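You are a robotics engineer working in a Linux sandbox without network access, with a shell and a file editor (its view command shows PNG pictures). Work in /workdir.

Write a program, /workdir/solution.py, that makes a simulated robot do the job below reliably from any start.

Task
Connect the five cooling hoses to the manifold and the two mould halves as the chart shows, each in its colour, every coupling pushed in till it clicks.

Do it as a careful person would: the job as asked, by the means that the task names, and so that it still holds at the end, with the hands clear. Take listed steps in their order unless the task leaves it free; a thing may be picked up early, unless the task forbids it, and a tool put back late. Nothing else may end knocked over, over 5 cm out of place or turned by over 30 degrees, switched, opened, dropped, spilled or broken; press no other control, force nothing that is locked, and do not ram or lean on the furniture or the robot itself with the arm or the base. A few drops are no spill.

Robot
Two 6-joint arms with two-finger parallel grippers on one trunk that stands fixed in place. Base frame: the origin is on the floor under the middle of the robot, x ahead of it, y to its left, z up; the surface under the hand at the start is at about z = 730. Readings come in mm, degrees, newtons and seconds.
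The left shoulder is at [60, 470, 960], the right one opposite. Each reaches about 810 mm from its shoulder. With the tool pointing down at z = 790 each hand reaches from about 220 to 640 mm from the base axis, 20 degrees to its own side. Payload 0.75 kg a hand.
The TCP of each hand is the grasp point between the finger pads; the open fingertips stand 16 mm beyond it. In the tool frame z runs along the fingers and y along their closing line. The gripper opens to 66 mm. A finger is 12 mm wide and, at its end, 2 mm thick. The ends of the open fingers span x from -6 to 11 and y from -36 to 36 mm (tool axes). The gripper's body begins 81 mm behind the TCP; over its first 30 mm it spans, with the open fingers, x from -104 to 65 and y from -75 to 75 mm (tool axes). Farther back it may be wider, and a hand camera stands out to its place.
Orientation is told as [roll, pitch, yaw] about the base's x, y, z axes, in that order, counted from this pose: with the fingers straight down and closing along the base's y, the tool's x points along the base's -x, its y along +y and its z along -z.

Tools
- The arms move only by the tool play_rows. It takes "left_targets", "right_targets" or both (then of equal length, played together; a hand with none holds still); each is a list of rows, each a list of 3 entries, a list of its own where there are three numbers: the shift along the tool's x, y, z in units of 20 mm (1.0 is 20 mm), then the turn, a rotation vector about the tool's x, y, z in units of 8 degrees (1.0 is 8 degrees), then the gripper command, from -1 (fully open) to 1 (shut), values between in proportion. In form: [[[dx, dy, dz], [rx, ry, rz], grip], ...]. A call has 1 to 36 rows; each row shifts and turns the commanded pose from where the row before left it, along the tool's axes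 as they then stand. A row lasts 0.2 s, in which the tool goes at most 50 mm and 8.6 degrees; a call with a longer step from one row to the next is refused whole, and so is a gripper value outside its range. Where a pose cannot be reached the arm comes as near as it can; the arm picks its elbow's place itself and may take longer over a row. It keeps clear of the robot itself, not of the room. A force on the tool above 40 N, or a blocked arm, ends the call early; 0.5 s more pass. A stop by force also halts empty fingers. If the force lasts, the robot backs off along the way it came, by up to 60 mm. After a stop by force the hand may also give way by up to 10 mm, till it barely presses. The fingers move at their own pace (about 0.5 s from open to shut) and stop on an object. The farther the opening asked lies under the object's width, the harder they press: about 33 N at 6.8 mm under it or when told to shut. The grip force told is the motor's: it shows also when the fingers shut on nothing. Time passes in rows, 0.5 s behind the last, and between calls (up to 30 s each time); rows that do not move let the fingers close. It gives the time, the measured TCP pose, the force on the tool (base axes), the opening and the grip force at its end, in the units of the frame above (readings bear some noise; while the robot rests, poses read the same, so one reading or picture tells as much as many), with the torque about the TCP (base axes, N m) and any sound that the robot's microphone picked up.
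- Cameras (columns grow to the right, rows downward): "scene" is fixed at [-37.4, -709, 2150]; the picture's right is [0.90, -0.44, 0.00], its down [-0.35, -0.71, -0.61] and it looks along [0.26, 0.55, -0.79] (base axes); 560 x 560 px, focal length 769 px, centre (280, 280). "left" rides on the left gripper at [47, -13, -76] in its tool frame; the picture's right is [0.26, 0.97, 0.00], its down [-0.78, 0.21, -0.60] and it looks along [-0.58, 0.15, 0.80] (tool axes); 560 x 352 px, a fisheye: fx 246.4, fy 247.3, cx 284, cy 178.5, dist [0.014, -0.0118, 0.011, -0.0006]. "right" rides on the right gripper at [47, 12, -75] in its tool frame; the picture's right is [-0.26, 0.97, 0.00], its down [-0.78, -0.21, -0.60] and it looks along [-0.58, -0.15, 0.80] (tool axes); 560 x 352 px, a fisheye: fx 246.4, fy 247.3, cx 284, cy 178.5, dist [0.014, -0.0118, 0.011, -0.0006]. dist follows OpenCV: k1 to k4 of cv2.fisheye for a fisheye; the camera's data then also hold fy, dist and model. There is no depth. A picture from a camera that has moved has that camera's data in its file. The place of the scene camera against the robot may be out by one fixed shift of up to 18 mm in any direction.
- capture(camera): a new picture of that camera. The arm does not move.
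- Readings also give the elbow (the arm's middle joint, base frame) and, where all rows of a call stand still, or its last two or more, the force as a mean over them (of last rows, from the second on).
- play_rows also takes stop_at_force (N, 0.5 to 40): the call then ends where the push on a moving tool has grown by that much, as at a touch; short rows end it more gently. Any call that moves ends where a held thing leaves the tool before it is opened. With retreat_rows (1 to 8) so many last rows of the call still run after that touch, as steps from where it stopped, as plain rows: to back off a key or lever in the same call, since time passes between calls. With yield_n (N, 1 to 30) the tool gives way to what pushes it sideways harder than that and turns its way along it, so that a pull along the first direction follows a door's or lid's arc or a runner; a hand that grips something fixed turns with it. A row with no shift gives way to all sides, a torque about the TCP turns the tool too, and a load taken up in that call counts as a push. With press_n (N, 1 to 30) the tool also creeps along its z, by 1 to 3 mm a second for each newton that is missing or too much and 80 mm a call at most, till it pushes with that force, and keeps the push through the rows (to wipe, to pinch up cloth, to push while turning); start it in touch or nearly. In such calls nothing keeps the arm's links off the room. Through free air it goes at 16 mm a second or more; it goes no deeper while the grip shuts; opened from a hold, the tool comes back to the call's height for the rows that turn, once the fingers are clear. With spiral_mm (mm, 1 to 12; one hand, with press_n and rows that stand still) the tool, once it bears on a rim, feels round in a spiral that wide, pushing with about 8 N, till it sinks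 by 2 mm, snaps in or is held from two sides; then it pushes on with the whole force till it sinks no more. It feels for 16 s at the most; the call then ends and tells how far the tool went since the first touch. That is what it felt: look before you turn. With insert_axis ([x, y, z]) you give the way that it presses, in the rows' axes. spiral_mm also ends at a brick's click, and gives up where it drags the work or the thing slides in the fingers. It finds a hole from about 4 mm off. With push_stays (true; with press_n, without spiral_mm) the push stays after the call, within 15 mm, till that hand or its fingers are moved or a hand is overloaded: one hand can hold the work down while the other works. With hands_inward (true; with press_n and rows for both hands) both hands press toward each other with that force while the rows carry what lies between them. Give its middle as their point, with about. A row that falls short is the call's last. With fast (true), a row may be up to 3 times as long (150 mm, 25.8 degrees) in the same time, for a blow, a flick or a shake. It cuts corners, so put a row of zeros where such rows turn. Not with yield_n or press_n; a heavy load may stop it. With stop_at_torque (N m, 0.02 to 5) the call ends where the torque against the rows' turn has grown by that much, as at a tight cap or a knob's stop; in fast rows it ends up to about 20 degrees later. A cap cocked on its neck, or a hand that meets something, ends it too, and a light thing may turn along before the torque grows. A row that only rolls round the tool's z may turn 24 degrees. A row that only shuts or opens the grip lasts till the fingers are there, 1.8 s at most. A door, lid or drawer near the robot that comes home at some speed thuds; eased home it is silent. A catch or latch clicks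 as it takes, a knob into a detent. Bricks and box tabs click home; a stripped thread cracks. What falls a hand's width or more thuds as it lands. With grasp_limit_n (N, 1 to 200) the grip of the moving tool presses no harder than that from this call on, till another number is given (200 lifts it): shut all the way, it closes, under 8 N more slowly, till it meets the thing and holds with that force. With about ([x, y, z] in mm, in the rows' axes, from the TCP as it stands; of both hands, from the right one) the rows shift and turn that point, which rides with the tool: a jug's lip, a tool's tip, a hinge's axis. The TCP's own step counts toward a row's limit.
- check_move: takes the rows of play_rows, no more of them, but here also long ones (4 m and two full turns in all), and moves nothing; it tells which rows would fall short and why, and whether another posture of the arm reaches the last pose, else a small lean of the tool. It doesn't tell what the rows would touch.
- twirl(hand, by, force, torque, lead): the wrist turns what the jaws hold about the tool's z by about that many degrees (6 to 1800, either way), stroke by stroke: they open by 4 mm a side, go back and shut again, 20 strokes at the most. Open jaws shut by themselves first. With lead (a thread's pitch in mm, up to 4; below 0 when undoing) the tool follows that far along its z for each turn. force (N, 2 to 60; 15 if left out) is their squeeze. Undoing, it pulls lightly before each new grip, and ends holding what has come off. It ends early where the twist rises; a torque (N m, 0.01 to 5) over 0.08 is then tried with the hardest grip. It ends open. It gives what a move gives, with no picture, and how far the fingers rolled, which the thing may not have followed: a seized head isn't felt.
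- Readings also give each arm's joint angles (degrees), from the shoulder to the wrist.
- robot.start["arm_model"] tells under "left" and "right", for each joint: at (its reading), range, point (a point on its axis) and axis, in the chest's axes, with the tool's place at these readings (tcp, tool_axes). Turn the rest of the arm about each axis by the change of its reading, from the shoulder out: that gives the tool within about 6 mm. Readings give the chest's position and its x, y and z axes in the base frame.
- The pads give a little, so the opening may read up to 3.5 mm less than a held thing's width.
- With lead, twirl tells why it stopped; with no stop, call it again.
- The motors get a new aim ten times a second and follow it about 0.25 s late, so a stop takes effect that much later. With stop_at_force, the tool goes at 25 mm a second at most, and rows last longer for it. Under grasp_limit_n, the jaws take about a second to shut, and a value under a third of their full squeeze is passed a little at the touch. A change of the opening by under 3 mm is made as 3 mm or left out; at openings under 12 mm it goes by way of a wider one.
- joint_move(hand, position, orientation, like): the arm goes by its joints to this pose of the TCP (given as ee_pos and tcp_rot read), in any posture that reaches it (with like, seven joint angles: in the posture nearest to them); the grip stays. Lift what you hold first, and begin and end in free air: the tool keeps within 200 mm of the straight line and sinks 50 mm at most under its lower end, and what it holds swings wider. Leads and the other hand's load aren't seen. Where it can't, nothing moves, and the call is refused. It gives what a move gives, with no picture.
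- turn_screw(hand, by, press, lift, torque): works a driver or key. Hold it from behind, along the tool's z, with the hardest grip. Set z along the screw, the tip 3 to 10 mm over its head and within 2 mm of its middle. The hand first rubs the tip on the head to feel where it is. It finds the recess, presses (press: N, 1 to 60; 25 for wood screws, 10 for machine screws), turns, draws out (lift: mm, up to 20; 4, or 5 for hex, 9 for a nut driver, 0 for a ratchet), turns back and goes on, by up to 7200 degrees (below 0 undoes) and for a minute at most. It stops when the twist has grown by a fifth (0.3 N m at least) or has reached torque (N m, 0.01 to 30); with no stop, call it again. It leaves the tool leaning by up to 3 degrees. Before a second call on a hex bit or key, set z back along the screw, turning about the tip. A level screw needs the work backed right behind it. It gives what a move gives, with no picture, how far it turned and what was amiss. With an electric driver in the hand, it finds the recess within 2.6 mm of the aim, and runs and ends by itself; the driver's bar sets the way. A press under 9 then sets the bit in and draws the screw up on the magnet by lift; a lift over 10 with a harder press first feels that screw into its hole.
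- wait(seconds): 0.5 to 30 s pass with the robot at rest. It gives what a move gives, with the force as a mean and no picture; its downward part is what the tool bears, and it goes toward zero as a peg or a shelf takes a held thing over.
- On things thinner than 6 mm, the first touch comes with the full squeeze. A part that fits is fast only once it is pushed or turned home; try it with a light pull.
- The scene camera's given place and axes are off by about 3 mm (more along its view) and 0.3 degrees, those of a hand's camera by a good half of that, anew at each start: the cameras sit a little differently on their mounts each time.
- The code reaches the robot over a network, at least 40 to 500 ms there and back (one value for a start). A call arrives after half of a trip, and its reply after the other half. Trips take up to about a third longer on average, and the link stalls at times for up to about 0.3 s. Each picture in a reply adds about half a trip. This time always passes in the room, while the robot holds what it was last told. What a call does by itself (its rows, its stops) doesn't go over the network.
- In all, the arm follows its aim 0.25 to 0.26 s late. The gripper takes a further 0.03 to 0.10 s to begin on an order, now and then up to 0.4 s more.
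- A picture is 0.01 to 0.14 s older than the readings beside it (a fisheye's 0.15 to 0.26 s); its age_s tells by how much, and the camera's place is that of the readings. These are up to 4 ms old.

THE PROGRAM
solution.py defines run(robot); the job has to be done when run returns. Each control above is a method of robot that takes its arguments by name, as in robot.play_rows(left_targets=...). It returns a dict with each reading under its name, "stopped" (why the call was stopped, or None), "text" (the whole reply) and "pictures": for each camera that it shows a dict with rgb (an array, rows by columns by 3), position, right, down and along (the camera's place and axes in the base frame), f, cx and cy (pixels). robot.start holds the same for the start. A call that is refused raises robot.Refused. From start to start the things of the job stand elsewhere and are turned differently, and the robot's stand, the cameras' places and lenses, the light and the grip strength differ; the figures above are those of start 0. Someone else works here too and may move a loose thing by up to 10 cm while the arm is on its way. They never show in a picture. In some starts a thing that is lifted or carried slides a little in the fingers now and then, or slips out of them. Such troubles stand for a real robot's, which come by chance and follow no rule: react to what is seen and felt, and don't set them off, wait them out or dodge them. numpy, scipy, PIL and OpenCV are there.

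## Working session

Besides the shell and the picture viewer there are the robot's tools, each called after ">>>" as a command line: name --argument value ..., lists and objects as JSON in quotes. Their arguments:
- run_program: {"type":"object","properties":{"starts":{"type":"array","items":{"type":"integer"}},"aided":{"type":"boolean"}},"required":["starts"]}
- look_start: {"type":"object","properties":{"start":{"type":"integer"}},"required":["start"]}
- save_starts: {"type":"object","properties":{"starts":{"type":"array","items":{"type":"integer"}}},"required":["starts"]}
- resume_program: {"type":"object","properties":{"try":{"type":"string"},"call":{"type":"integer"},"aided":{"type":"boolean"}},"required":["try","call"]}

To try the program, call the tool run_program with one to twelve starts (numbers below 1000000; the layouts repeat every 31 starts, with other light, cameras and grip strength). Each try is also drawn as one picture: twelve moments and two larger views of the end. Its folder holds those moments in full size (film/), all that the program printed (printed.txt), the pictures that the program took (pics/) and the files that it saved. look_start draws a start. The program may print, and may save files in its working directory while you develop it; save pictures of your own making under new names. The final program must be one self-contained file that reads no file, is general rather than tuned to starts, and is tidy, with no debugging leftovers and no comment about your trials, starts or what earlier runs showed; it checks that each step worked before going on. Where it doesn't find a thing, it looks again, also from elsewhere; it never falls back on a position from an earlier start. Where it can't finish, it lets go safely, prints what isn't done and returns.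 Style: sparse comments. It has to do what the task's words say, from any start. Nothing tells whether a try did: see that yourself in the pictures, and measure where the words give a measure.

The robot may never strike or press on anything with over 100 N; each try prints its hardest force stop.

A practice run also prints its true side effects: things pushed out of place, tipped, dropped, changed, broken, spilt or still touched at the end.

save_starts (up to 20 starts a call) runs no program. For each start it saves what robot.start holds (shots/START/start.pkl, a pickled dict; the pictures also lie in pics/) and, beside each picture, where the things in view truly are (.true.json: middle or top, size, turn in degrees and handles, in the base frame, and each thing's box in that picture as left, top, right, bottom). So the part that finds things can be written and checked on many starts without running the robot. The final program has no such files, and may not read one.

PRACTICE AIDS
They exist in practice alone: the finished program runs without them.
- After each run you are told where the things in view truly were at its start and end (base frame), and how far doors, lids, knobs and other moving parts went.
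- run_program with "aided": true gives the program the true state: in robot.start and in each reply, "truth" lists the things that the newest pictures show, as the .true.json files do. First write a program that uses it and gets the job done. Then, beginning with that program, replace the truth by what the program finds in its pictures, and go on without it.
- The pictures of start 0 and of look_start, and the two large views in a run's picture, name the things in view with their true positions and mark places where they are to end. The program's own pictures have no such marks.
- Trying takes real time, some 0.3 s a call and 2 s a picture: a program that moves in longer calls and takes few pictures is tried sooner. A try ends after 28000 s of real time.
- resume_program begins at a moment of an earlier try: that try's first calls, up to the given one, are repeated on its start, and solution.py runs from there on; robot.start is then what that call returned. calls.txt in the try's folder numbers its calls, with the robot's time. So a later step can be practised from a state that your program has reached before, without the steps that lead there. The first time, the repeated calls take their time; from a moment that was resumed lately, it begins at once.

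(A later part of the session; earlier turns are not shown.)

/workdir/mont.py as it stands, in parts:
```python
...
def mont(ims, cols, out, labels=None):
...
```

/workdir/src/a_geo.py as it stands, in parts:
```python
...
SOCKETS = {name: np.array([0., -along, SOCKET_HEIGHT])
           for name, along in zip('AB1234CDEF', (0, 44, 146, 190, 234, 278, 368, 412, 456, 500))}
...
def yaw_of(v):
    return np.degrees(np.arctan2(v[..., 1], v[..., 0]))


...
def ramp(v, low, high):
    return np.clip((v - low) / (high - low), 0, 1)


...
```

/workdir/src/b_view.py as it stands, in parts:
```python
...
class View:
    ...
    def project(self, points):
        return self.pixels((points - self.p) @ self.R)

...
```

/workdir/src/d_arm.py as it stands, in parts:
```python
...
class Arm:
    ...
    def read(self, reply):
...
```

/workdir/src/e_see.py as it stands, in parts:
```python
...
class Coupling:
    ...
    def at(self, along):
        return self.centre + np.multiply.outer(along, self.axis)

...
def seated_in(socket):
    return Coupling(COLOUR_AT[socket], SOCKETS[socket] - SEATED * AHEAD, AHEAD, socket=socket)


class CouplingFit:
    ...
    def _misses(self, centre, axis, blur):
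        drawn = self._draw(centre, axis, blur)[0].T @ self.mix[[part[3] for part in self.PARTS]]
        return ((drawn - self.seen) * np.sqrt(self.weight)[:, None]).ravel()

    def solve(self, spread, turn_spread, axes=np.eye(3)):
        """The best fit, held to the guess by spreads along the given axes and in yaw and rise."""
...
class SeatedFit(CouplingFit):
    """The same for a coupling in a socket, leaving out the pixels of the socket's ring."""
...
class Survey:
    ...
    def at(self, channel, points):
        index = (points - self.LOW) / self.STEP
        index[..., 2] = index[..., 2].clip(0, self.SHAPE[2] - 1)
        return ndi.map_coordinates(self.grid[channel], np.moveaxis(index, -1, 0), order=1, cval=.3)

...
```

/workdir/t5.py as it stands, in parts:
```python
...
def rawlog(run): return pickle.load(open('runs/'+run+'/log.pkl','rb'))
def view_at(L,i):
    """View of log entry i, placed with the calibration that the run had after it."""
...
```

```bash
cd /workdir && for r in 027_start62 027_start45 027_start53 027_start46 028_start46 028_start47 028_start41 028_start60; do echo == $r; awk '/ (PLUG|RESEAT) /{p=$0; f=0} / ferrule /{ if(!f) print substr(p,1,26); f=1; printf "%s\n", $0} f&&/ push /{last=$0; n++; print "      " $0} f&&/\*\*/{print "      " substr($0,1,80)} /survey/{f=0}' runs/$r/out.txt | sed 's/  */ /g' | awk '/ferrule/{printf "\n  %s |", $0; next} /push/{printf " %s:%s,%s,%s", $3,$4,$5,$6; next} /\*\*/{printf " <%s>", substr($0,8,30); next} {printf "\n%s", $0}' | sed 's/\[,/[/g' | cut -c1-260; echo; done
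```

```text
== 027_start62

246 PLUG red 3 left [-195.
  285 ferrule 8.2 [-1.9 -1.1 0.4 -0. -0.5 0. ] | 12:[-1.6,0.3,-0.8] 17:[-1.5,0.4,-1. 21:[-1.3,0.5,-0.8] < None snap> 25:[3.4,0.8,1.7]
511 PLUG blue A left [-219
  551 ferrule 8.5 [ 0.5 0.3 -0.1 0.3 0.1 0.1] | 12:[1.2,0.9 < None snap> 17:[6.3,0.,1.4]
715 PLUG red F right [-104
  754 ferrule 8.2 [-1.2 -0.3 0.2 -0. -0.1 -0. ] | 12:[-0.4,0.6,1.4] 17:[0.4,1.8,0.5] < None snap> 21:[5.,-0.4

== 027_start45

26 PLUG yellow E left [-26
  79 ferrule 9.0 [ 0.5 -0.1 0.4 -0.4 0.1 -0.1] | 12:[2.4,-0.6 <None snap> 17:[7.,-0.2
441 PLUG red 4 left [-129.
  491 ferrule 8.8 [ 1.2 -0.6 1.5 -0.2 0.4 -0.2] | 12:[2.7,-1.1 17:[3.5,-1. < None snap> 21:[7.9,-0.7
688 RESEAT E [ -14. -457.
  697 ferrule 5.5 [-1.1 0.7 0.2 0.3 0.1 0.2] | 12:[1.2,1.2,1.4] 17:[2.7,1.3,0.5] 21:[3.,2.9 25:[3.1,2.7 < stopped in row 5 (right hand)> 28:[1.,3.4 12:[2.8,1.7,1.1] 17:[2.9,2.,0.7] 21:[2.9,1.4,1.1] 25:[3.1,1.4,0.4] < stopped in row 4 (right hand)> 28:[0.9,2.7,

== 027_start53

60 PLUG yellow E right [-2
  100 ferrule 8.4 [-0.9 0.8 0.7 -0. -0.2 0.1] | 12:[-0.6,1.3,0. 17:[-0.3,1.7,0.3] 21:[0.6,1.7 25:[0.7,1.7,0.1] 28:[1.4,1.2,0.3] 12:[1.,2.4,2.4] 17:[1.2,2.6,2.2] 21:[2.2,2.6,1.5] 25:[4.1,2.8,1.1] 28:[4.7,2.7,0.6] 12:[3.5,0.4 17:[3.7,0.5,0.1] 21:[4.5,1.,0.1] 25:
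123 RESEAT E [ -17.2 -455.
  132 ferrule 5.3 [-1. 0.9 -0.6 -0.2 -0. 0.1] | 12:[1.,-0.9 < None snap> 17:[5.7,0.5,2.1]

== 027_start46

72 PLUG yellow D left [-14
  145 ferrule 5.3 [-0.2 1.7 -0.3 0.2 -0.1 0.3] | < None snap> 12:[2.4,0.7,1.5]
330 PLUG blue C right [-15
  369 ferrule 8.3 [-1.2 -0. -0.3 -0.7 -0.7 0.1] | 12:[-0.8,-0.6,0.3] 17:[0.5,0.7,1.8] < None snap> 21:[5.,-0.1
387 PLUG blue A left [-197
  422 ferrule 5.3 [-0.7 0.3 -0.2 -0.3 -0.5 0.1] | < None snap> 12:[3.3,1.1,0.5]
438 PLUG blue 1 left [-225
  476 ferrule 9.0 [ 1.2 -0.7 1.6 -0.2 0.3 0. ] | 12:[1.9,-0. 17:[2.1,-0. 21:[3.2,-0.3 25:[6.9,0.6,0.6] < None snap> 28:[12.9,1.3,2.1]
607 PLUG red F right [-199
  647 ferrule 8.7 [-0. -0.3 0.8 -0.2 0.3 -0.2] | 12:[0.5,-0.4 17:[2.1,-0. < None snap> 21:[6.1,0.6,1.3]

== 028_start46

73 PLUG yellow D left [-14
  125 ferrule 5.4 [-0.6 0.7 -0.1 0. 0.1 0.2] | 12:[-2.1,0.6,2.6] 17:[-1.,-1.5,0.5] 21:[-0.7,-2.,0.5] < None snap> 25:[4.4,2.2
206 PLUG blue 2 left [-169
  243 ferrule 5.6 [-1.3 0.2 -0.2 0.2 -0.1 -0. ] | 12:[-2.6,0.,1.1] 17:[-0.,-0.2,0.9] 21:[0.1,-0.4 < None snap> 25:[4.3,0.5,1.3]
308 PLUG red 3 left [ -86.
  347 ferrule 5.6 [-0.1 0.3 0.8 0.3 -0.1 -0. ] | 12:[-1.4,1.8,0.5] 17:[-0.7,1.5,-0.9] 21:[-0.3,0.7,-1. 25:[-0.3,-0.3,-0.5] 28:[-0.1,0.1,-0.6]
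  358 ferrule 8.7 [-0.6 -0.1 0.4 -0.4 0. 0.3] | 12:[1.9,0.1,0.4] 17:[2.9,0.2 21:[5.2,0.5 25:[8.2,0.7 < stopped in row 5 (left hand):> 28:[8.3,-0.
  369 ferrule 5.6 [-1.3 0.3 -0. -0.1 -0.2 0.2] | 12:[-4.9,0.7,-0.5] 17:[-2.3,-0.3,1.6] < None snap> 21:[1.9,-0.4
387 PLUG red B left [-180.
  438 ferrule 5.3 [ 0.9 -0.3 0.9 -0. 0.1 0.2] | 12:[-1.2,0.7,-0.7] 17:[-0.9,1.5,-0.9] 21:[-0.7,1.5,-1.1] 25:[-0.8,1.7,-0.8] < stopped in row 5 (left hand):> 28:[-1.2,1.3,-1.
  448 ferrule 8.8 [-0. 0.2 -0.4 -0.1 0. -0.3] | 12:[3.,1. 17:[3.2,1.1 21:[3.5,1. 25:[6.8,0.9,0.5] < stopped in row 5 (left hand):> 28:[8.8,0.4,0.7]
  460 ferrule 5.6 [ 1.2 -0.4 0.6 -0.4 0.3 -0. ] | 12:[-2.4,1.5,1.9] 17:[-0.2,0.7,-0.4] < None snap> 21:[3.7,1.,0.9]
523 PLUG blue 1 left [-224
  561 ferrule 5.4 [ 0.7 -0.5 1.2 0.2 -0. -0.1] | 12:[-0.2,0.3,-0.9] 17:[1.1,0.4 < None snap> 21:[5.4,1.7,0.8]

== 028_start47

307 PLUG red F right [ -92
  344 ferrule 5.5 [-1.1 -0.3 0.4 -0. -0. -0. ] | 12:[-3.2,1.,2. 17:[-2.6,2.7,1.2] 21:[-1.5,2.2,0.3] 25:[-0.3,1.7,-0.1] < None snap> 28:[2.7,-0.4
408 PLUG red 3 left [-164.
  450 ferrule 5.5 [-0.7 0.2 0.4 0. -0.1 -0. ] | 12:[-1.2,0.6,1.1] 17:[0.5,-1.6 21:[1.1,-1.7 25:[3.4,-1.4 < None snap> 28:[6.4,0.3
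560 RESEAT E [ -16.9 -456.
  568 ferrule 5.5 [ 0.1 0.2 -1. 0.3 0.4 -0. ] | 12:[-1.8,-0.1,0.2] 17:[-1.1,1.5,0. 21:[-0.9,2.,0.2] 25:[-0.8,1.8,0. 28:[-0.9,1.,0.5]
  578 ferrule 8.9 [ 0.5 0.3 0.3 -0.3 -0. -0. ] | 12:[3.1,2.6,0.8] 17:[3.1,3.2,0.5] 21:[4.6,3.1,0.2] 25:[5.7,2.1,0.5] < stopped in row 4 (right hand)> 28:[6.6,2.,0.3]
  588 ferrule 5.5 [-0.6 0.3 -0.2 -0. 0.2 -0.3] | 12:[-5.7,-0.9,0.7] 17:[-4.9,-0.2,1.5] 21:[-3.6,0.7,0.9] 25:[-3.,1.5,0.6] 28:[-3.1,2.5,-0.4]
605 RESEAT E [ -15.9 -455.
  614 ferrule 5.5 [ 0.5 0.2 -0.7 0. 0.3 -0. ] | 12:[-2.,0.,0.5] 17:[-1.6,1.1,0.4] 21:[-1.5,1.6,0.2] 25:[-1.6,1.7,0.1] 28:[-1.9,0.2,0.6]
  626 ferrule 9.1 [ 0.4 -0.7 -0.5 -0.3 -0.3 -0.1] | 12:[2.7,2.2,0.2] 17:[4.4,3.4 21:[5.6,2.8 25:[6.4,1.9 < stopped in row 5 (right hand)> 28:[6.4,1.4,0.2]
  638 ferrule 5.5 [-0.1 -0.3 0.7 -0.1 -0.1 0.2] | 12:[-4.9,-1.,0.2] 17:[-3.9,0.1,1. 21:[-3.5,0.9,0.7] 25:[-2.6,0.4,0.3] 28:[-2.5,0.9,0.1]

== 028_start41

313 PLUG red F right [ -58
  352 ferrule 5.7 [ 0.1 -0.3 0.5 -0. 0. -0.1] | < None snap> 12:[0.2,-0.2
579 PLUG blue 2 left [-166
  615 ferrule 5.7 [-0.3 0.1 -0.1 0. -0.2 0. ] | 12:[-2.8,2.1,-0.5] 17:[-2.4,1.7,-1.6] 21:[-2.3,1.6,-1.8] < None snap> 25:[3.8,0.3,3.1]
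676 RESEAT E [ -15.8 -457.
  686 ferrule 5.5 [-0.3 -0.5 -1.1 -0.4 -0.6 -0.1] | 12:[-2.1,0.5,0.6] 17:[-1.3,1.4,1.4] 21:[-1.1,2.3,-0.1] 25:[-0.8,1.2,-0.7] 28:[-0.7,1.,-0.5]
  697 ferrule 8.6 [ 0.5 -0. 0.3 -0.2 0.1 -0.2] | 12:[3.2,1.9,1.1] 17:[3.3,2.1,0.7] 21:[3.6,2.3,0.5] 25:[4.7,1.8,0.4] 28:[6.5,1.7,0.1]
  709 ferrule 5.7 [2.2 0.3 2. 0.1 0.4 0.2] | 12:[-2.3,-0.4,1.4] 17:[-1.4,1.7,0.7] 21:[-1.6,1.1,0.2] 25:[-1.4,1.4,-0. 28:[-1.3,0.8,-0.
726 RESEAT E [ -16. -456.
  736 ferrule 5.5 [ 0.7 -0.8 -0.4 -0.1 -0.2 0.2] | 12:[-1.8,-0.2,1. 17:[-1.2,1.1,0.8] 21:[-1.,1.3,0.5] 25:[-0.7,1.5,-0.1] 28:[-0.6,1.2,-0.5]
  748 ferrule 8.6 [-0.5 -0.9 -1.5 -0.2 -0.1 0.1] | 12:[1.7,1.3 17:[1.7,1.5 21:[2.1,1.3,0. 25:[2.3,1.1,0.1] 28:[3.,0.7,1.
  760 ferrule 5.7 [ 0.5 -0.9 1.5 -0.4 -0.1 0.2] | 12:[-4.1,0.4,-0.4] 17:[-3.,1.,-0.2] 21:[-1.8,0.6,-0.5] 25:[-1.4,0.9,-1. 28:[-1.5,1.,-0.9]

== 028_start60

26 PLUG yellow E right [ -
  66 ferrule 5.8 [-0.7 -0.1 -0.1 0.2 -0.1 0.1] | 12:[-1.8,1.2,3.5] 17:[-0.9,1.4,-0.2] <None snap> 21:[3.1,0.3,1.2]
146 PLUG red F right [ -75
  181 ferrule 5.8 [-0.9 0.2 -0.1 -0.3 0.2 0.2] | 12:[-1.7,-0.8,1.8] 17:[-0.2,0.8,-1.8] 21:[-0.3,0.4,-2. 25:[0.2,0.3 < None snap> 28:[3.8,-0.5
641 PLUG blue A left [-194
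  679 ferrule 5.5 [ 0.7 1.4 -0. 0.3 0.1 0.2] | 12:[-2.2,0.7,-1.2] 17:[-1.,-0.8,-0.3] < None snap> 21:[3.1,1.1,1.3]
```

```bash
cd /workdir && for r in 027_start62 027_start45 027_start53 027_start46 028_start46 028_start47 028_start41 028_start60; do echo == $r; grep -E " seats .*[DE] |reseat " runs/$r/out.txt | sed 's/  */ /g;s/\[ /[/g' | cut -c1-200; done; cat t13.py
```

```text
== 027_start62
234 seats D [-13.3 0.3 0.1] 1.05 E [-13.6 -1.7 0.2] 1.06
674 seats C [-13.4 1.2 -0.1] 1.05 D [-13.3 1.5 0.1] 1.05 E [-13.7 -0.7 0.2] 1.05
769 seats C [-13.4 0.3 -0.1] 1.05 D [-13.1 1. 0.1] 1.05 E [-13.6 -1.2 0.2] 1.06 F [-13.2 -0.9 0. ] 1.05
== 027_start45
113 seats E [-12.6 -3.7 0.2] 1.05
148 seats E [-14.9 -3.4 0.2] 1.05
177 seats E [-14.7 -0.8 0.2] 1.05
688 seats C [-12.4 0.4 -0.1] 1.05 D [-12.1 0.7 0.1] 1.05 E [-14. -1.4 0.1] 1.05 F [-12.3 -0.1 0. ] 1.05
691 reseat E [-15.7 -0.9 0.3] 1.0608448740900962 TRUE [2.3 4. -0.3] tilt 91
726 seats C [-12.4 -0.4 -0.1] 1.05 D [-12.1 -0.1 0.1] 1.05 E [-12.9 -1.9 0.2] 1.05 F [-12.1 -0.8 0. ] 1.05
== 027_start53
123 seats E [-17.2 0.3 0.1] 1.05
126 reseat E [-18.2 0.3 0.3] 1.0603717871207219 TRUE [2.9 2.3 -1.2] tilt 91
656 seats C [-10.6 -0.8 -0.1] 1.05 D [-10.2 -0.5 0.1] 1.06 E [-11. -1.2 0.1] 1.06 F [-11.5 -0.1 0. ] 1.05
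== 027_start46
595 seats C [-11.5 -0.1 -0.2] 1.05 D [-11. 1.2 -0. ] 0.96 E [-11.2 -1.1 0.1] 1.05
749 seats C [-11.7 0.8 -0.1] 1.05 D [-11.3 2.3 -0. ] 0.93 E [-11.6 -0.2 0.2] 1.06 F [-11.7 0.7 0. ] 1.06
840 seats C [-11.4 1.1 -0.1] 1.05 D [-10.9 2.6 0. ] 0.89 E [-11.5 0.5 0.2] 1.06 F [-11.8 1.4 0. ] 1.06
866 seats C [-11.5 1.5 -0.1] 1.05 D [-11. 2.7 0. ] 0.91 E [-11.4 0.4 0.2] 1.06 F [-11.9 1.2 0. ] 1.06
== 028_start46
612 seats C [-11.9 1.4 -0.1] 1.05 D [-10.5 2.2 0. ] 0.94 E [-11.3 0. 0.1] 1.06
669 seats C [-12.5 1.5 -0.1] 1.05 D [-11.3 2.2 0. ] 0.89 E [-11.5 0.2 0.1] 1.06
726 seats C [-13.2 2.7 -0.1] 1.05 D [-12. 3.2 0. ] 0.96 E [-12.2 0.8 0.2] 1.05
== 028_start47
560 seats C [-13.6 1.6 -0.1] 1.05 D [-14. 1.6 0.1] 1.06 E [-16.9 -0.5 -0.1] 1.05 F [-14.1 0.8 0.1] 1.05
563 reseat E [-13.6 0.3 0. ] 1.060269310584379 TRUE [-0.7 -4. -0.4] tilt 91
605 seats C [-13.2 1.7 -0.1] 1.05 D [-13.5 1.9 0.1] 1.06 E [-15.9 0.2 -0.2] 1.05 F [-13.8 1. 0.1] 1.05
608 reseat E [-13. 0.7 -0. ] 1.0601987518219682 TRUE [-1.3 -3.4 -1.3] tilt 92
655 seats C [-13.3 1.6 -0. ] 1.05 D [-13.7 1.7 0.1] 1.06 E [-16. 0.1 -0.2] 1.05 F [-13.9 1. 0.1] 1.05
== 028_start41
676 seats C [-12.7 0.2 -0.1] 1.06 D [-12.8 0.7 0.1] 1.06 E [-15.8 -1.5 -0.2] 1.05 F [-13.3 0. 0. ] 1.05
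679 reseat E [-13.8 -1.1 -0. ] 1.0604532521401286 TRUE [1.7 -5. -2. ] tilt 91
726 seats C [-12.8 0.1 -0. ] 1.06 D [-13.1 0.9 0.1] 1.06 E [-16. -0.9 -0.2] 1.05 F [-13.6 -0. 0. ] 1.05
729 reseat E [-13.6 -0.4 -0. ] 1.0603783482214568 TRUE [1.5 -4.7 -2. ] tilt 91
777 seats C [-13.5 -0. -0. ] 1.06 D [-13.5 1. 0.1] 1.06 E [-16.1 -0.7 -0.1] 1.05 F [-14. 0.3 0. ] 1.05
== 028_start60
347 seats D [-14.5 2.2 0.1] 1.05 E [-13. 0.5 0.2] 1.05 F [-13.4 1.2 0. ] 1.05
739 seats C [-11.6 1.1 -0.1] 1.05 D [-11.7 1.3 0.1] 1.05 E [-12.4 -0.1 0.2] 1.05 F [-12.4 1.5 0. ] 1.05
exec(open('t5.py').read().split("if __name__")[0])
for run,calls in (('020_start24',(696,699,702,705,717,720,723)),('020_start0',(402,405,408,411,458,461,500,503))):
    L=rawlog(run)
    for c in calls:
        v=view_at(L,c); pl=L[c][3]['job']['plugged']; out=[]
        for s in sorted(pl):
            if abs(SOCKETS[s][1]-v.p[1])>110: continue
            f=SeatedFit([v],seated_in(s)).solve([5,4,.5],[5,1]); out.append('%s %s %.0f %.2f'%(s,f.centre-SOCKETS[s],yaw_of(f.axis),f.match))
        print(c,*out)
```

```bash
cd /workdir && cat > t15.py <<'E'
exec(open('t5.py').read().split("if __name__")[0])
ims=[];names=[]
for run,calls in (('028_start47',(560,563)),('028_start41',(676,679)),('027_start45',(688,691,726)),('027_start53',(123,126)),('028_start60',(347,739)),('027_start62',(769,))):
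    L=rawlog(run)
    for c in calls:
        v=view_at(L,c); pl=L[c][3]['job']['plugged']; out=[]
        k=5; m=v.project(SOCKETS['E']+[-22,10,0]).astype(int); w,h=62,44
        im=cv2.resize(cv2.getRectSubPix(v.rgb,(2*w+1,2*h+1),tuple(map(float,m)))[...,::-1],None,fx=k,fy=k,interpolation=cv2.INTER_CUBIC).copy()
        for s in sorted(pl&set('CDEF')):
            f=SeatedFit([v],seated_in(s)).solve([5,4,.5],[5,1]); out.append('%s %s %.0f %.2f'%(s,f.centre-SOCKETS[s],yaw_of(f.axis),f.match))
            for a,r in ((12,7.8),(-12,7.8),(-16,6.4),(-24,5)):
                P=f.at(a)+r*np.array([[0,np.cos(t),np.sin(t)] for t in np.linspace(0,np.pi,12)])
                cv2.polylines(im,[np.int32((v.project(P)-m+[w,h]+.5)*k)],False,(0,255,0),1)
        print(run,c,*out); ims.append(im); names.append('%s %d'%(run,c))
mont(ims,3,'v/a.png',names)
E
python3 t15.py
```

```text
028_start47 560 C [-13.6   1.6  -0.1] -1 1.05 D [-14.    1.6   0.1] -4 1.06 E [-16.9  -0.5  -0.1] 1 1.05 F [-14.1   0.8   0.1] -5 1.05
028_start47 563 C [-12.5   3.2  -0.1] 2 1.05 D [-12.4   2.7   0.2] -3 1.06 E [-13.5   0.2   0.1] 2 1.06 F [-10.7   1.4   0. ] -5 0.42
028_start41 676 C [-12.7   0.2  -0.1] 0 1.06 D [-12.8   0.7   0.1] -1 1.06 E [-15.8  -1.5  -0.2] 2 1.05 F [-13.3   0.    0. ] -3 1.05
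028_start41 679 C [-13.1   1.   -0.1] 1 1.05 D [-13.7   0.8   0.1] 0 1.06 E [-13.8  -1.1   0.1] 2 1.06 F [-13.    0.5  -0. ] -2 0.58
027_start45 688 C [-12.4   0.4  -0.1] 0 1.05 D [-12.1   0.7   0.1] -3 1.05 E [-14.   -1.4   0.1] 2 1.05 F [-12.3  -0.1   0. ] -2 1.05
027_start45 691 C [-13.7   0.8  -0.1] 2 1.05 D [-13.3   0.7   0.1] -3 1.06 E [-15.6  -0.9   0.2] 3 1.06 F [-12.7  -0.1   0. ] -2 0.62
027_start45 726 C [-12.4  -0.4  -0.1] 0 1.05 D [-12.1  -0.1   0.1] -3 1.05 E [-12.9  -1.9   0.2] 2 1.05 F [-12.1  -0.8   0. ] -3 1.05
027_start53 123 E [-17.2   0.3   0.1] -4 1.05
027_start53 126 E [-17.9   0.5   0.1] -3 1.06
028_start60 347 D [-14.5   2.2   0.1] -3 1.05 E [-13.    0.5   0.2] 1 1.05 F [-13.4   1.2   0. ] -2 1.05
028_start60 739 C [-11.6   1.1  -0.1] 1 1.05 D [-11.7   1.3   0.1] -3 1.05 E [-12.4  -0.1   0.2] 1 1.05 F [-12.4   1.5   0. ] -6 1.05
027_start62 769 C [-13.4   0.3  -0.1] -0 1.05 D [-13.1   1.    0.1] -2 1.05 E [-13.6  -1.2   0.2] 2 1.06 F [-13.2  -0.9   0. ] -1 1.05
```

View /workdir/v/a.png

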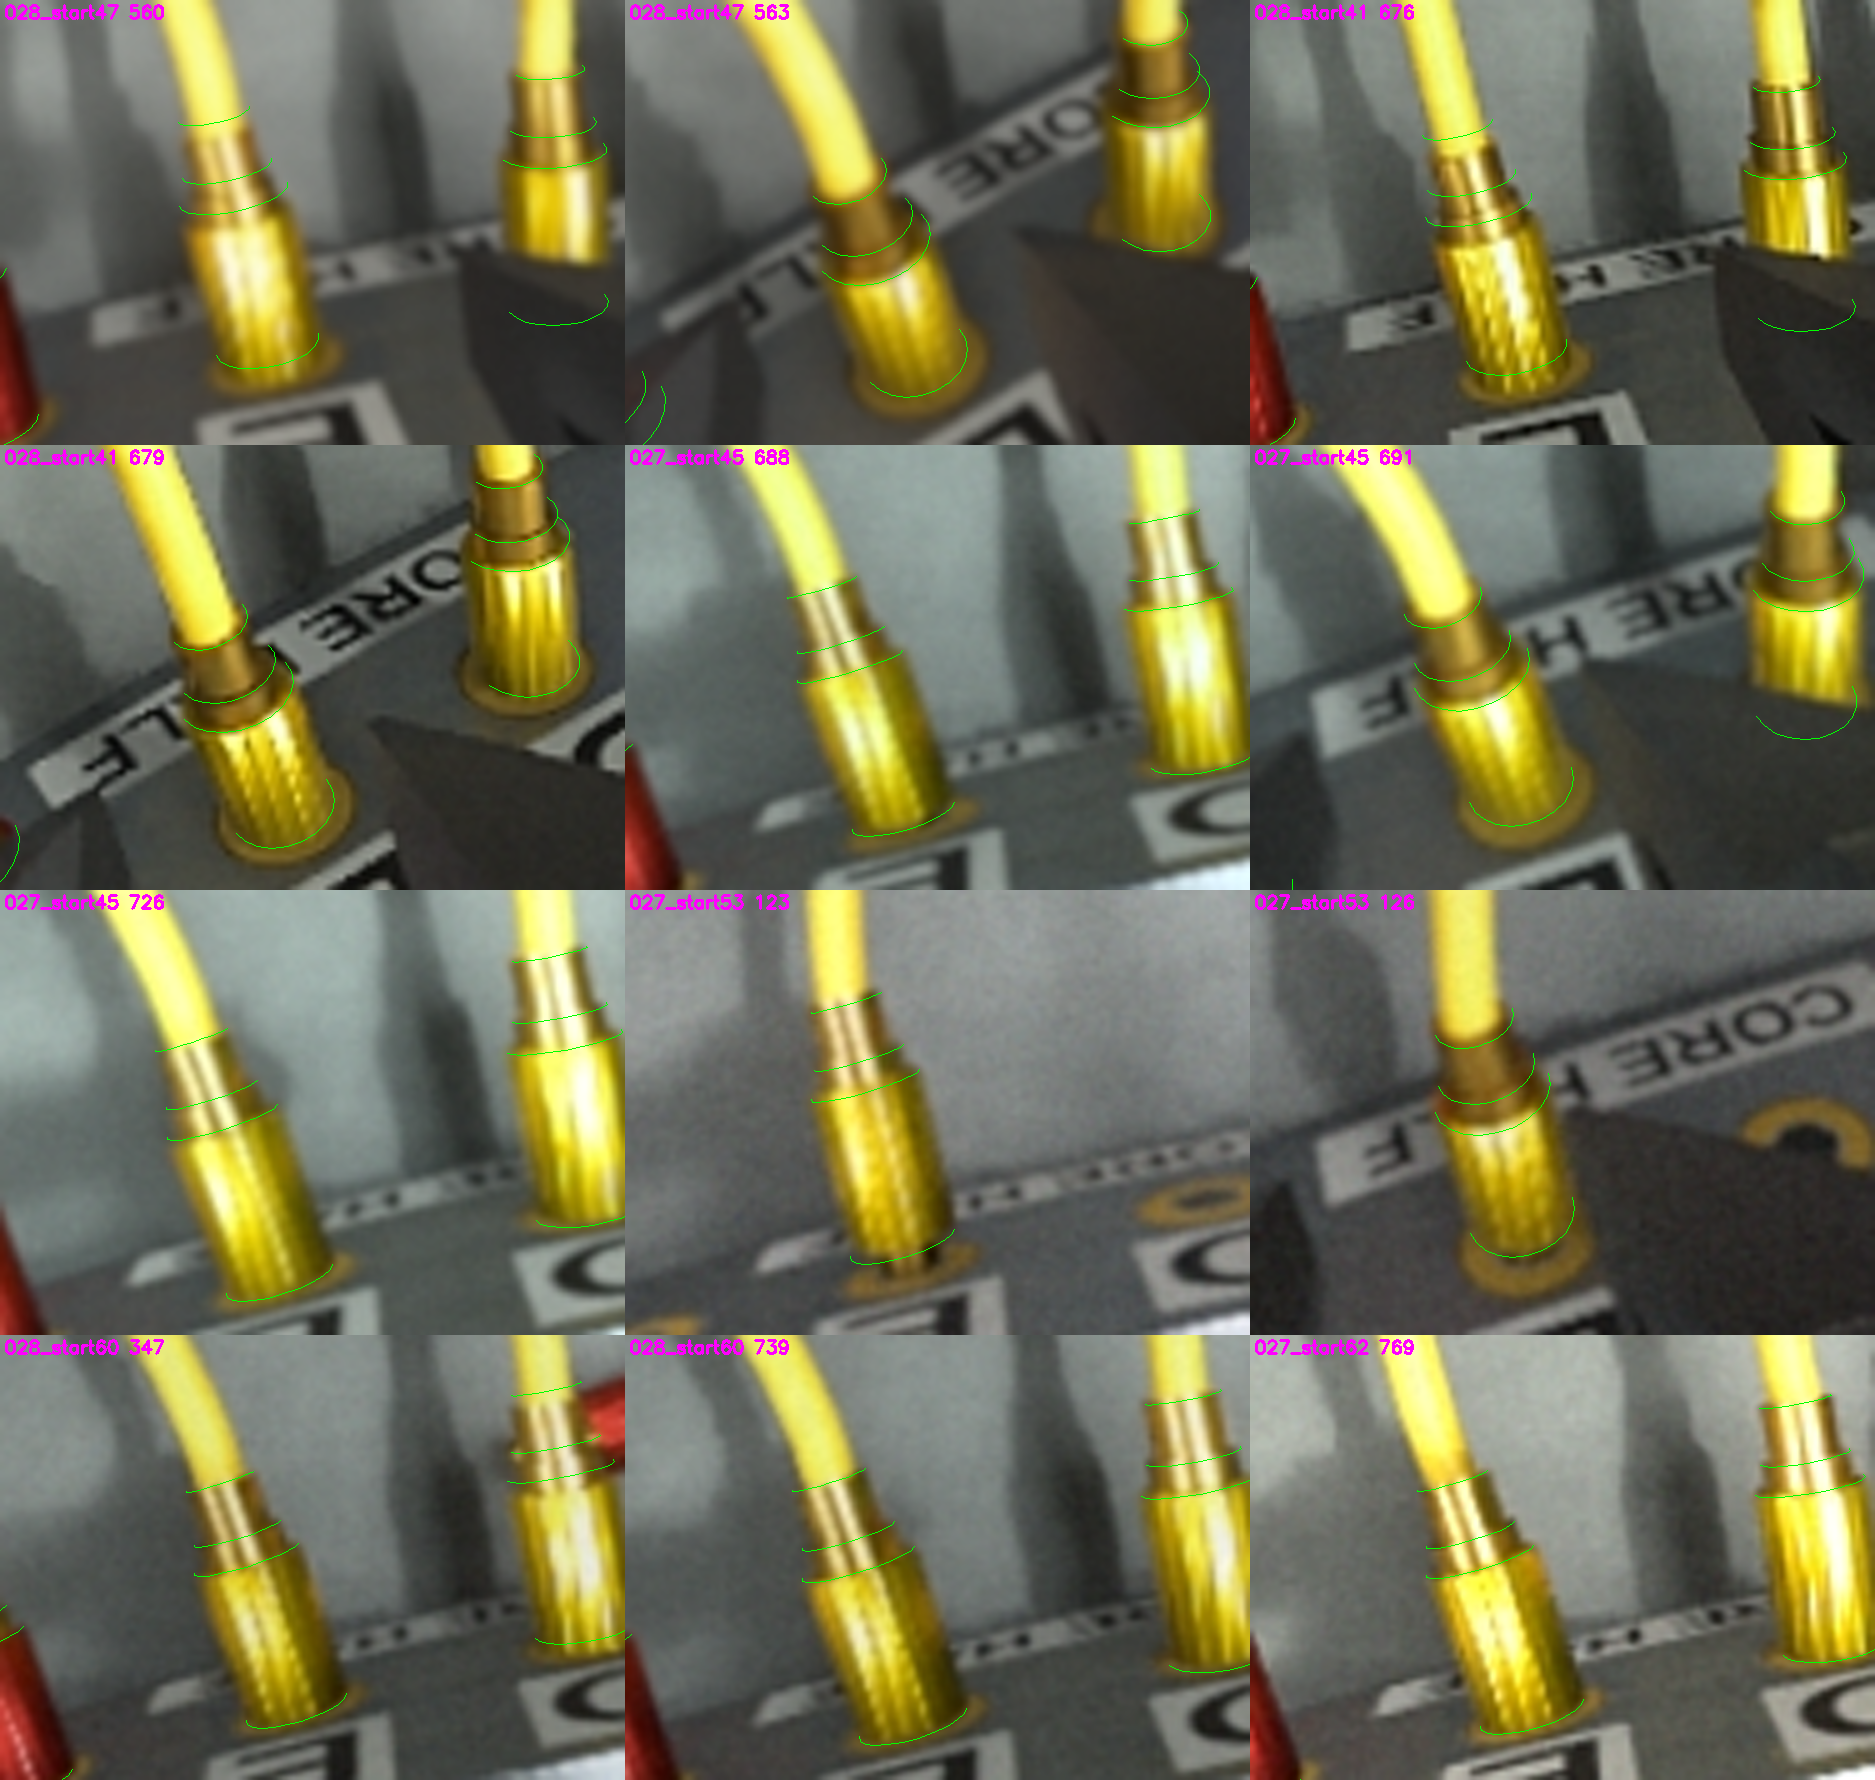

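```bash
cd /workdir && cat > t16.py <<'E'
exec(open('t5.py').read().split("if __name__")[0])
ims=[];names=[]
for run,calls in (('028_start47',(560,)),('028_start41',(676,)),('027_start45',(688,)),('028_start60',(347,))):
    L=rawlog(run)
    for c in calls:
        v=view_at(L,c)
        k=4; m=v.project(SOCKETS['E']+[-22,10,0]).astype(int); w,h=62,44
        crop=lambda a: cv2.resize(cv2.getRectSubPix(a,(2*w+1,2*h+1),tuple(map(float,m))),None,fx=k,fy=k,interpolation=cv2.INTER_NEAREST)
        r,g,b=cv2.split(cv2.GaussianBlur(v.rgb.astype(np.float32),(0,0),.6)); hue=(g-b)/np.maximum(r-b,8)
        ims+=[crop(v.rgb[...,::-1].copy()),crop(np.uint8(255*np.dstack([v.maps[...,2]]*2+[v.free*.3+.7*v.maps[...,2]]))),crop(cv2.applyColorMap(np.uint8(255*ramp(hue,.4,1.1)*(v.maps[...,2]>.5)),cv2.COLORMAP_JET))]; names+=['%s %d'%(run,c)]*3
mont(ims,3,'v/a.png',names)
E
python3 t16.py
```

```text
(no output)
```

View /workdir/v/a.png

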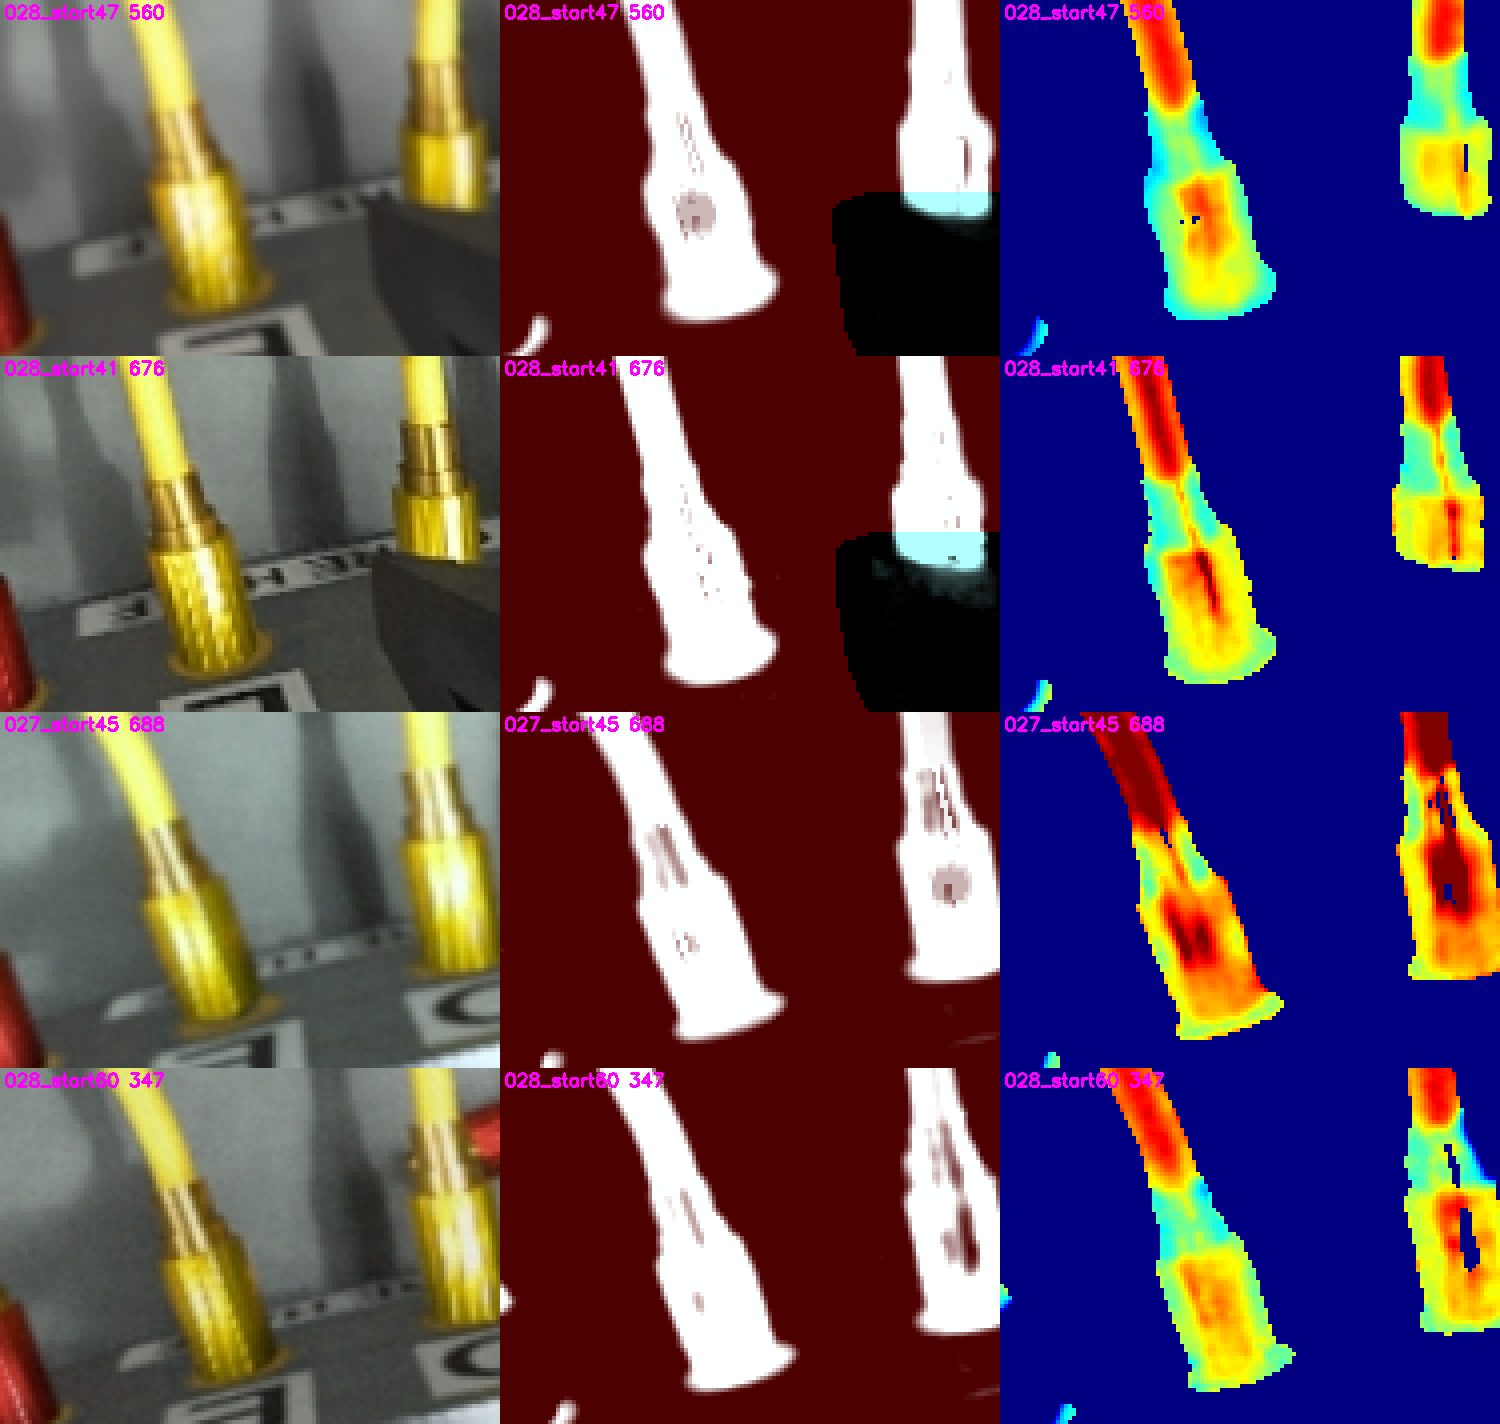

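```bash
cd /workdir && cat > t15.py <<'E'
exec(open('t5.py').read().split("if __name__")[0])
for run,calls in (('028_start47',(560,563)),('028_start41',(676,679)),('027_start45',(688,691,726)),('027_start53',(123,126,656)),('028_start60',(347,739)),('027_start62',(769,)),('028_start46',(612,))):
    L=rawlog(run)
    for c in calls:
        v=view_at(L,c); pl=L[c][3]['job']['plugged']; out=[]
        for s in sorted(pl&set('CDEF')):
            o=[]
            for sw in (0,.4,.8,1.2):
                F=SeatedFit([v],seated_in(s)); F.PARTS=[(a,b,r+sw,k) for a,b,r,k in F.PARTS]
                f=F.solve([5,4,.5],[5,1]); o.append((np.sum(F._misses(f.centre,f.axis,F.blur)**2),f.centre[0],sw))
            out.append('%s %.1f -> %.1f (%.1f)'%(s,o[0][1],*min(o)[1:]))
        print(run,c,*out,sep='  ')
E
python3 t15.py
```

```text
028_start47  560  C -13.6 -> -13.6 (0.0)  D -14.0 -> -12.8 (0.4)  E -16.9 -> -13.1 (0.4)  F -14.1 -> -14.1 (0.0)
028_start47  563  C -12.5 -> -12.5 (0.0)  D -12.4 -> -9.4 (0.8)  E -13.5 -> -12.5 (0.4)  F -10.7 -> -10.7 (0.0)
028_start41  676  C -12.7 -> -12.7 (0.0)  D -12.8 -> -11.7 (0.4)  E -15.8 -> -11.5 (0.4)  F -13.3 -> -13.3 (0.0)
028_start41  679  C -13.1 -> -13.1 (0.0)  D -13.7 -> -12.2 (0.4)  E -13.8 -> -12.8 (0.4)  F -13.0 -> -13.0 (0.0)
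027_start45  688  C -12.4 -> -12.4 (0.0)  D -12.1 -> -12.1 (0.0)  E -14.0 -> -12.9 (0.4)  F -12.3 -> -12.3 (0.0)
027_start45  691  C -13.7 -> -13.7 (0.0)  D -13.3 -> -11.8 (0.4)  E -15.6 -> -14.1 (0.4)  F -12.7 -> -12.7 (0.0)
027_start45  726  C -12.4 -> -12.4 (0.0)  D -12.1 -> -12.1 (0.0)  E -12.9 -> -12.0 (0.4)  F -12.1 -> -12.1 (0.0)
027_start53  123  E -17.2 -> -16.2 (0.4)
027_start53  126  E -17.9 -> -16.5 (0.4)
027_start53  656  C -10.6 -> -10.6 (0.0)  D -10.2 -> -9.6 (0.4)  E -11.0 -> -10.2 (0.4)  F -11.5 -> -11.5 (0.0)
028_start60  347  D -14.5 -> -13.5 (0.4)  E -13.0 -> -12.1 (0.4)  F -13.4 -> -13.4 (0.0)
028_start60  739  C -11.6 -> -11.6 (0.0)  D -11.7 -> -11.7 (0.0)  E -12.4 -> -11.5 (0.4)  F -12.4 -> -12.4 (0.0)
027_start62  769  C -13.4 -> -13.4 (0.0)  D -13.1 -> -12.3 (0.4)  E -13.6 -> -12.7 (0.4)  F -13.2 -> -13.2 (0.0)
028_start46  612  C -11.9 -> -11.9 (0.0)  D -10.5 -> -10.5 (0.0)  E -11.3 -> -10.1 (0.4)
```

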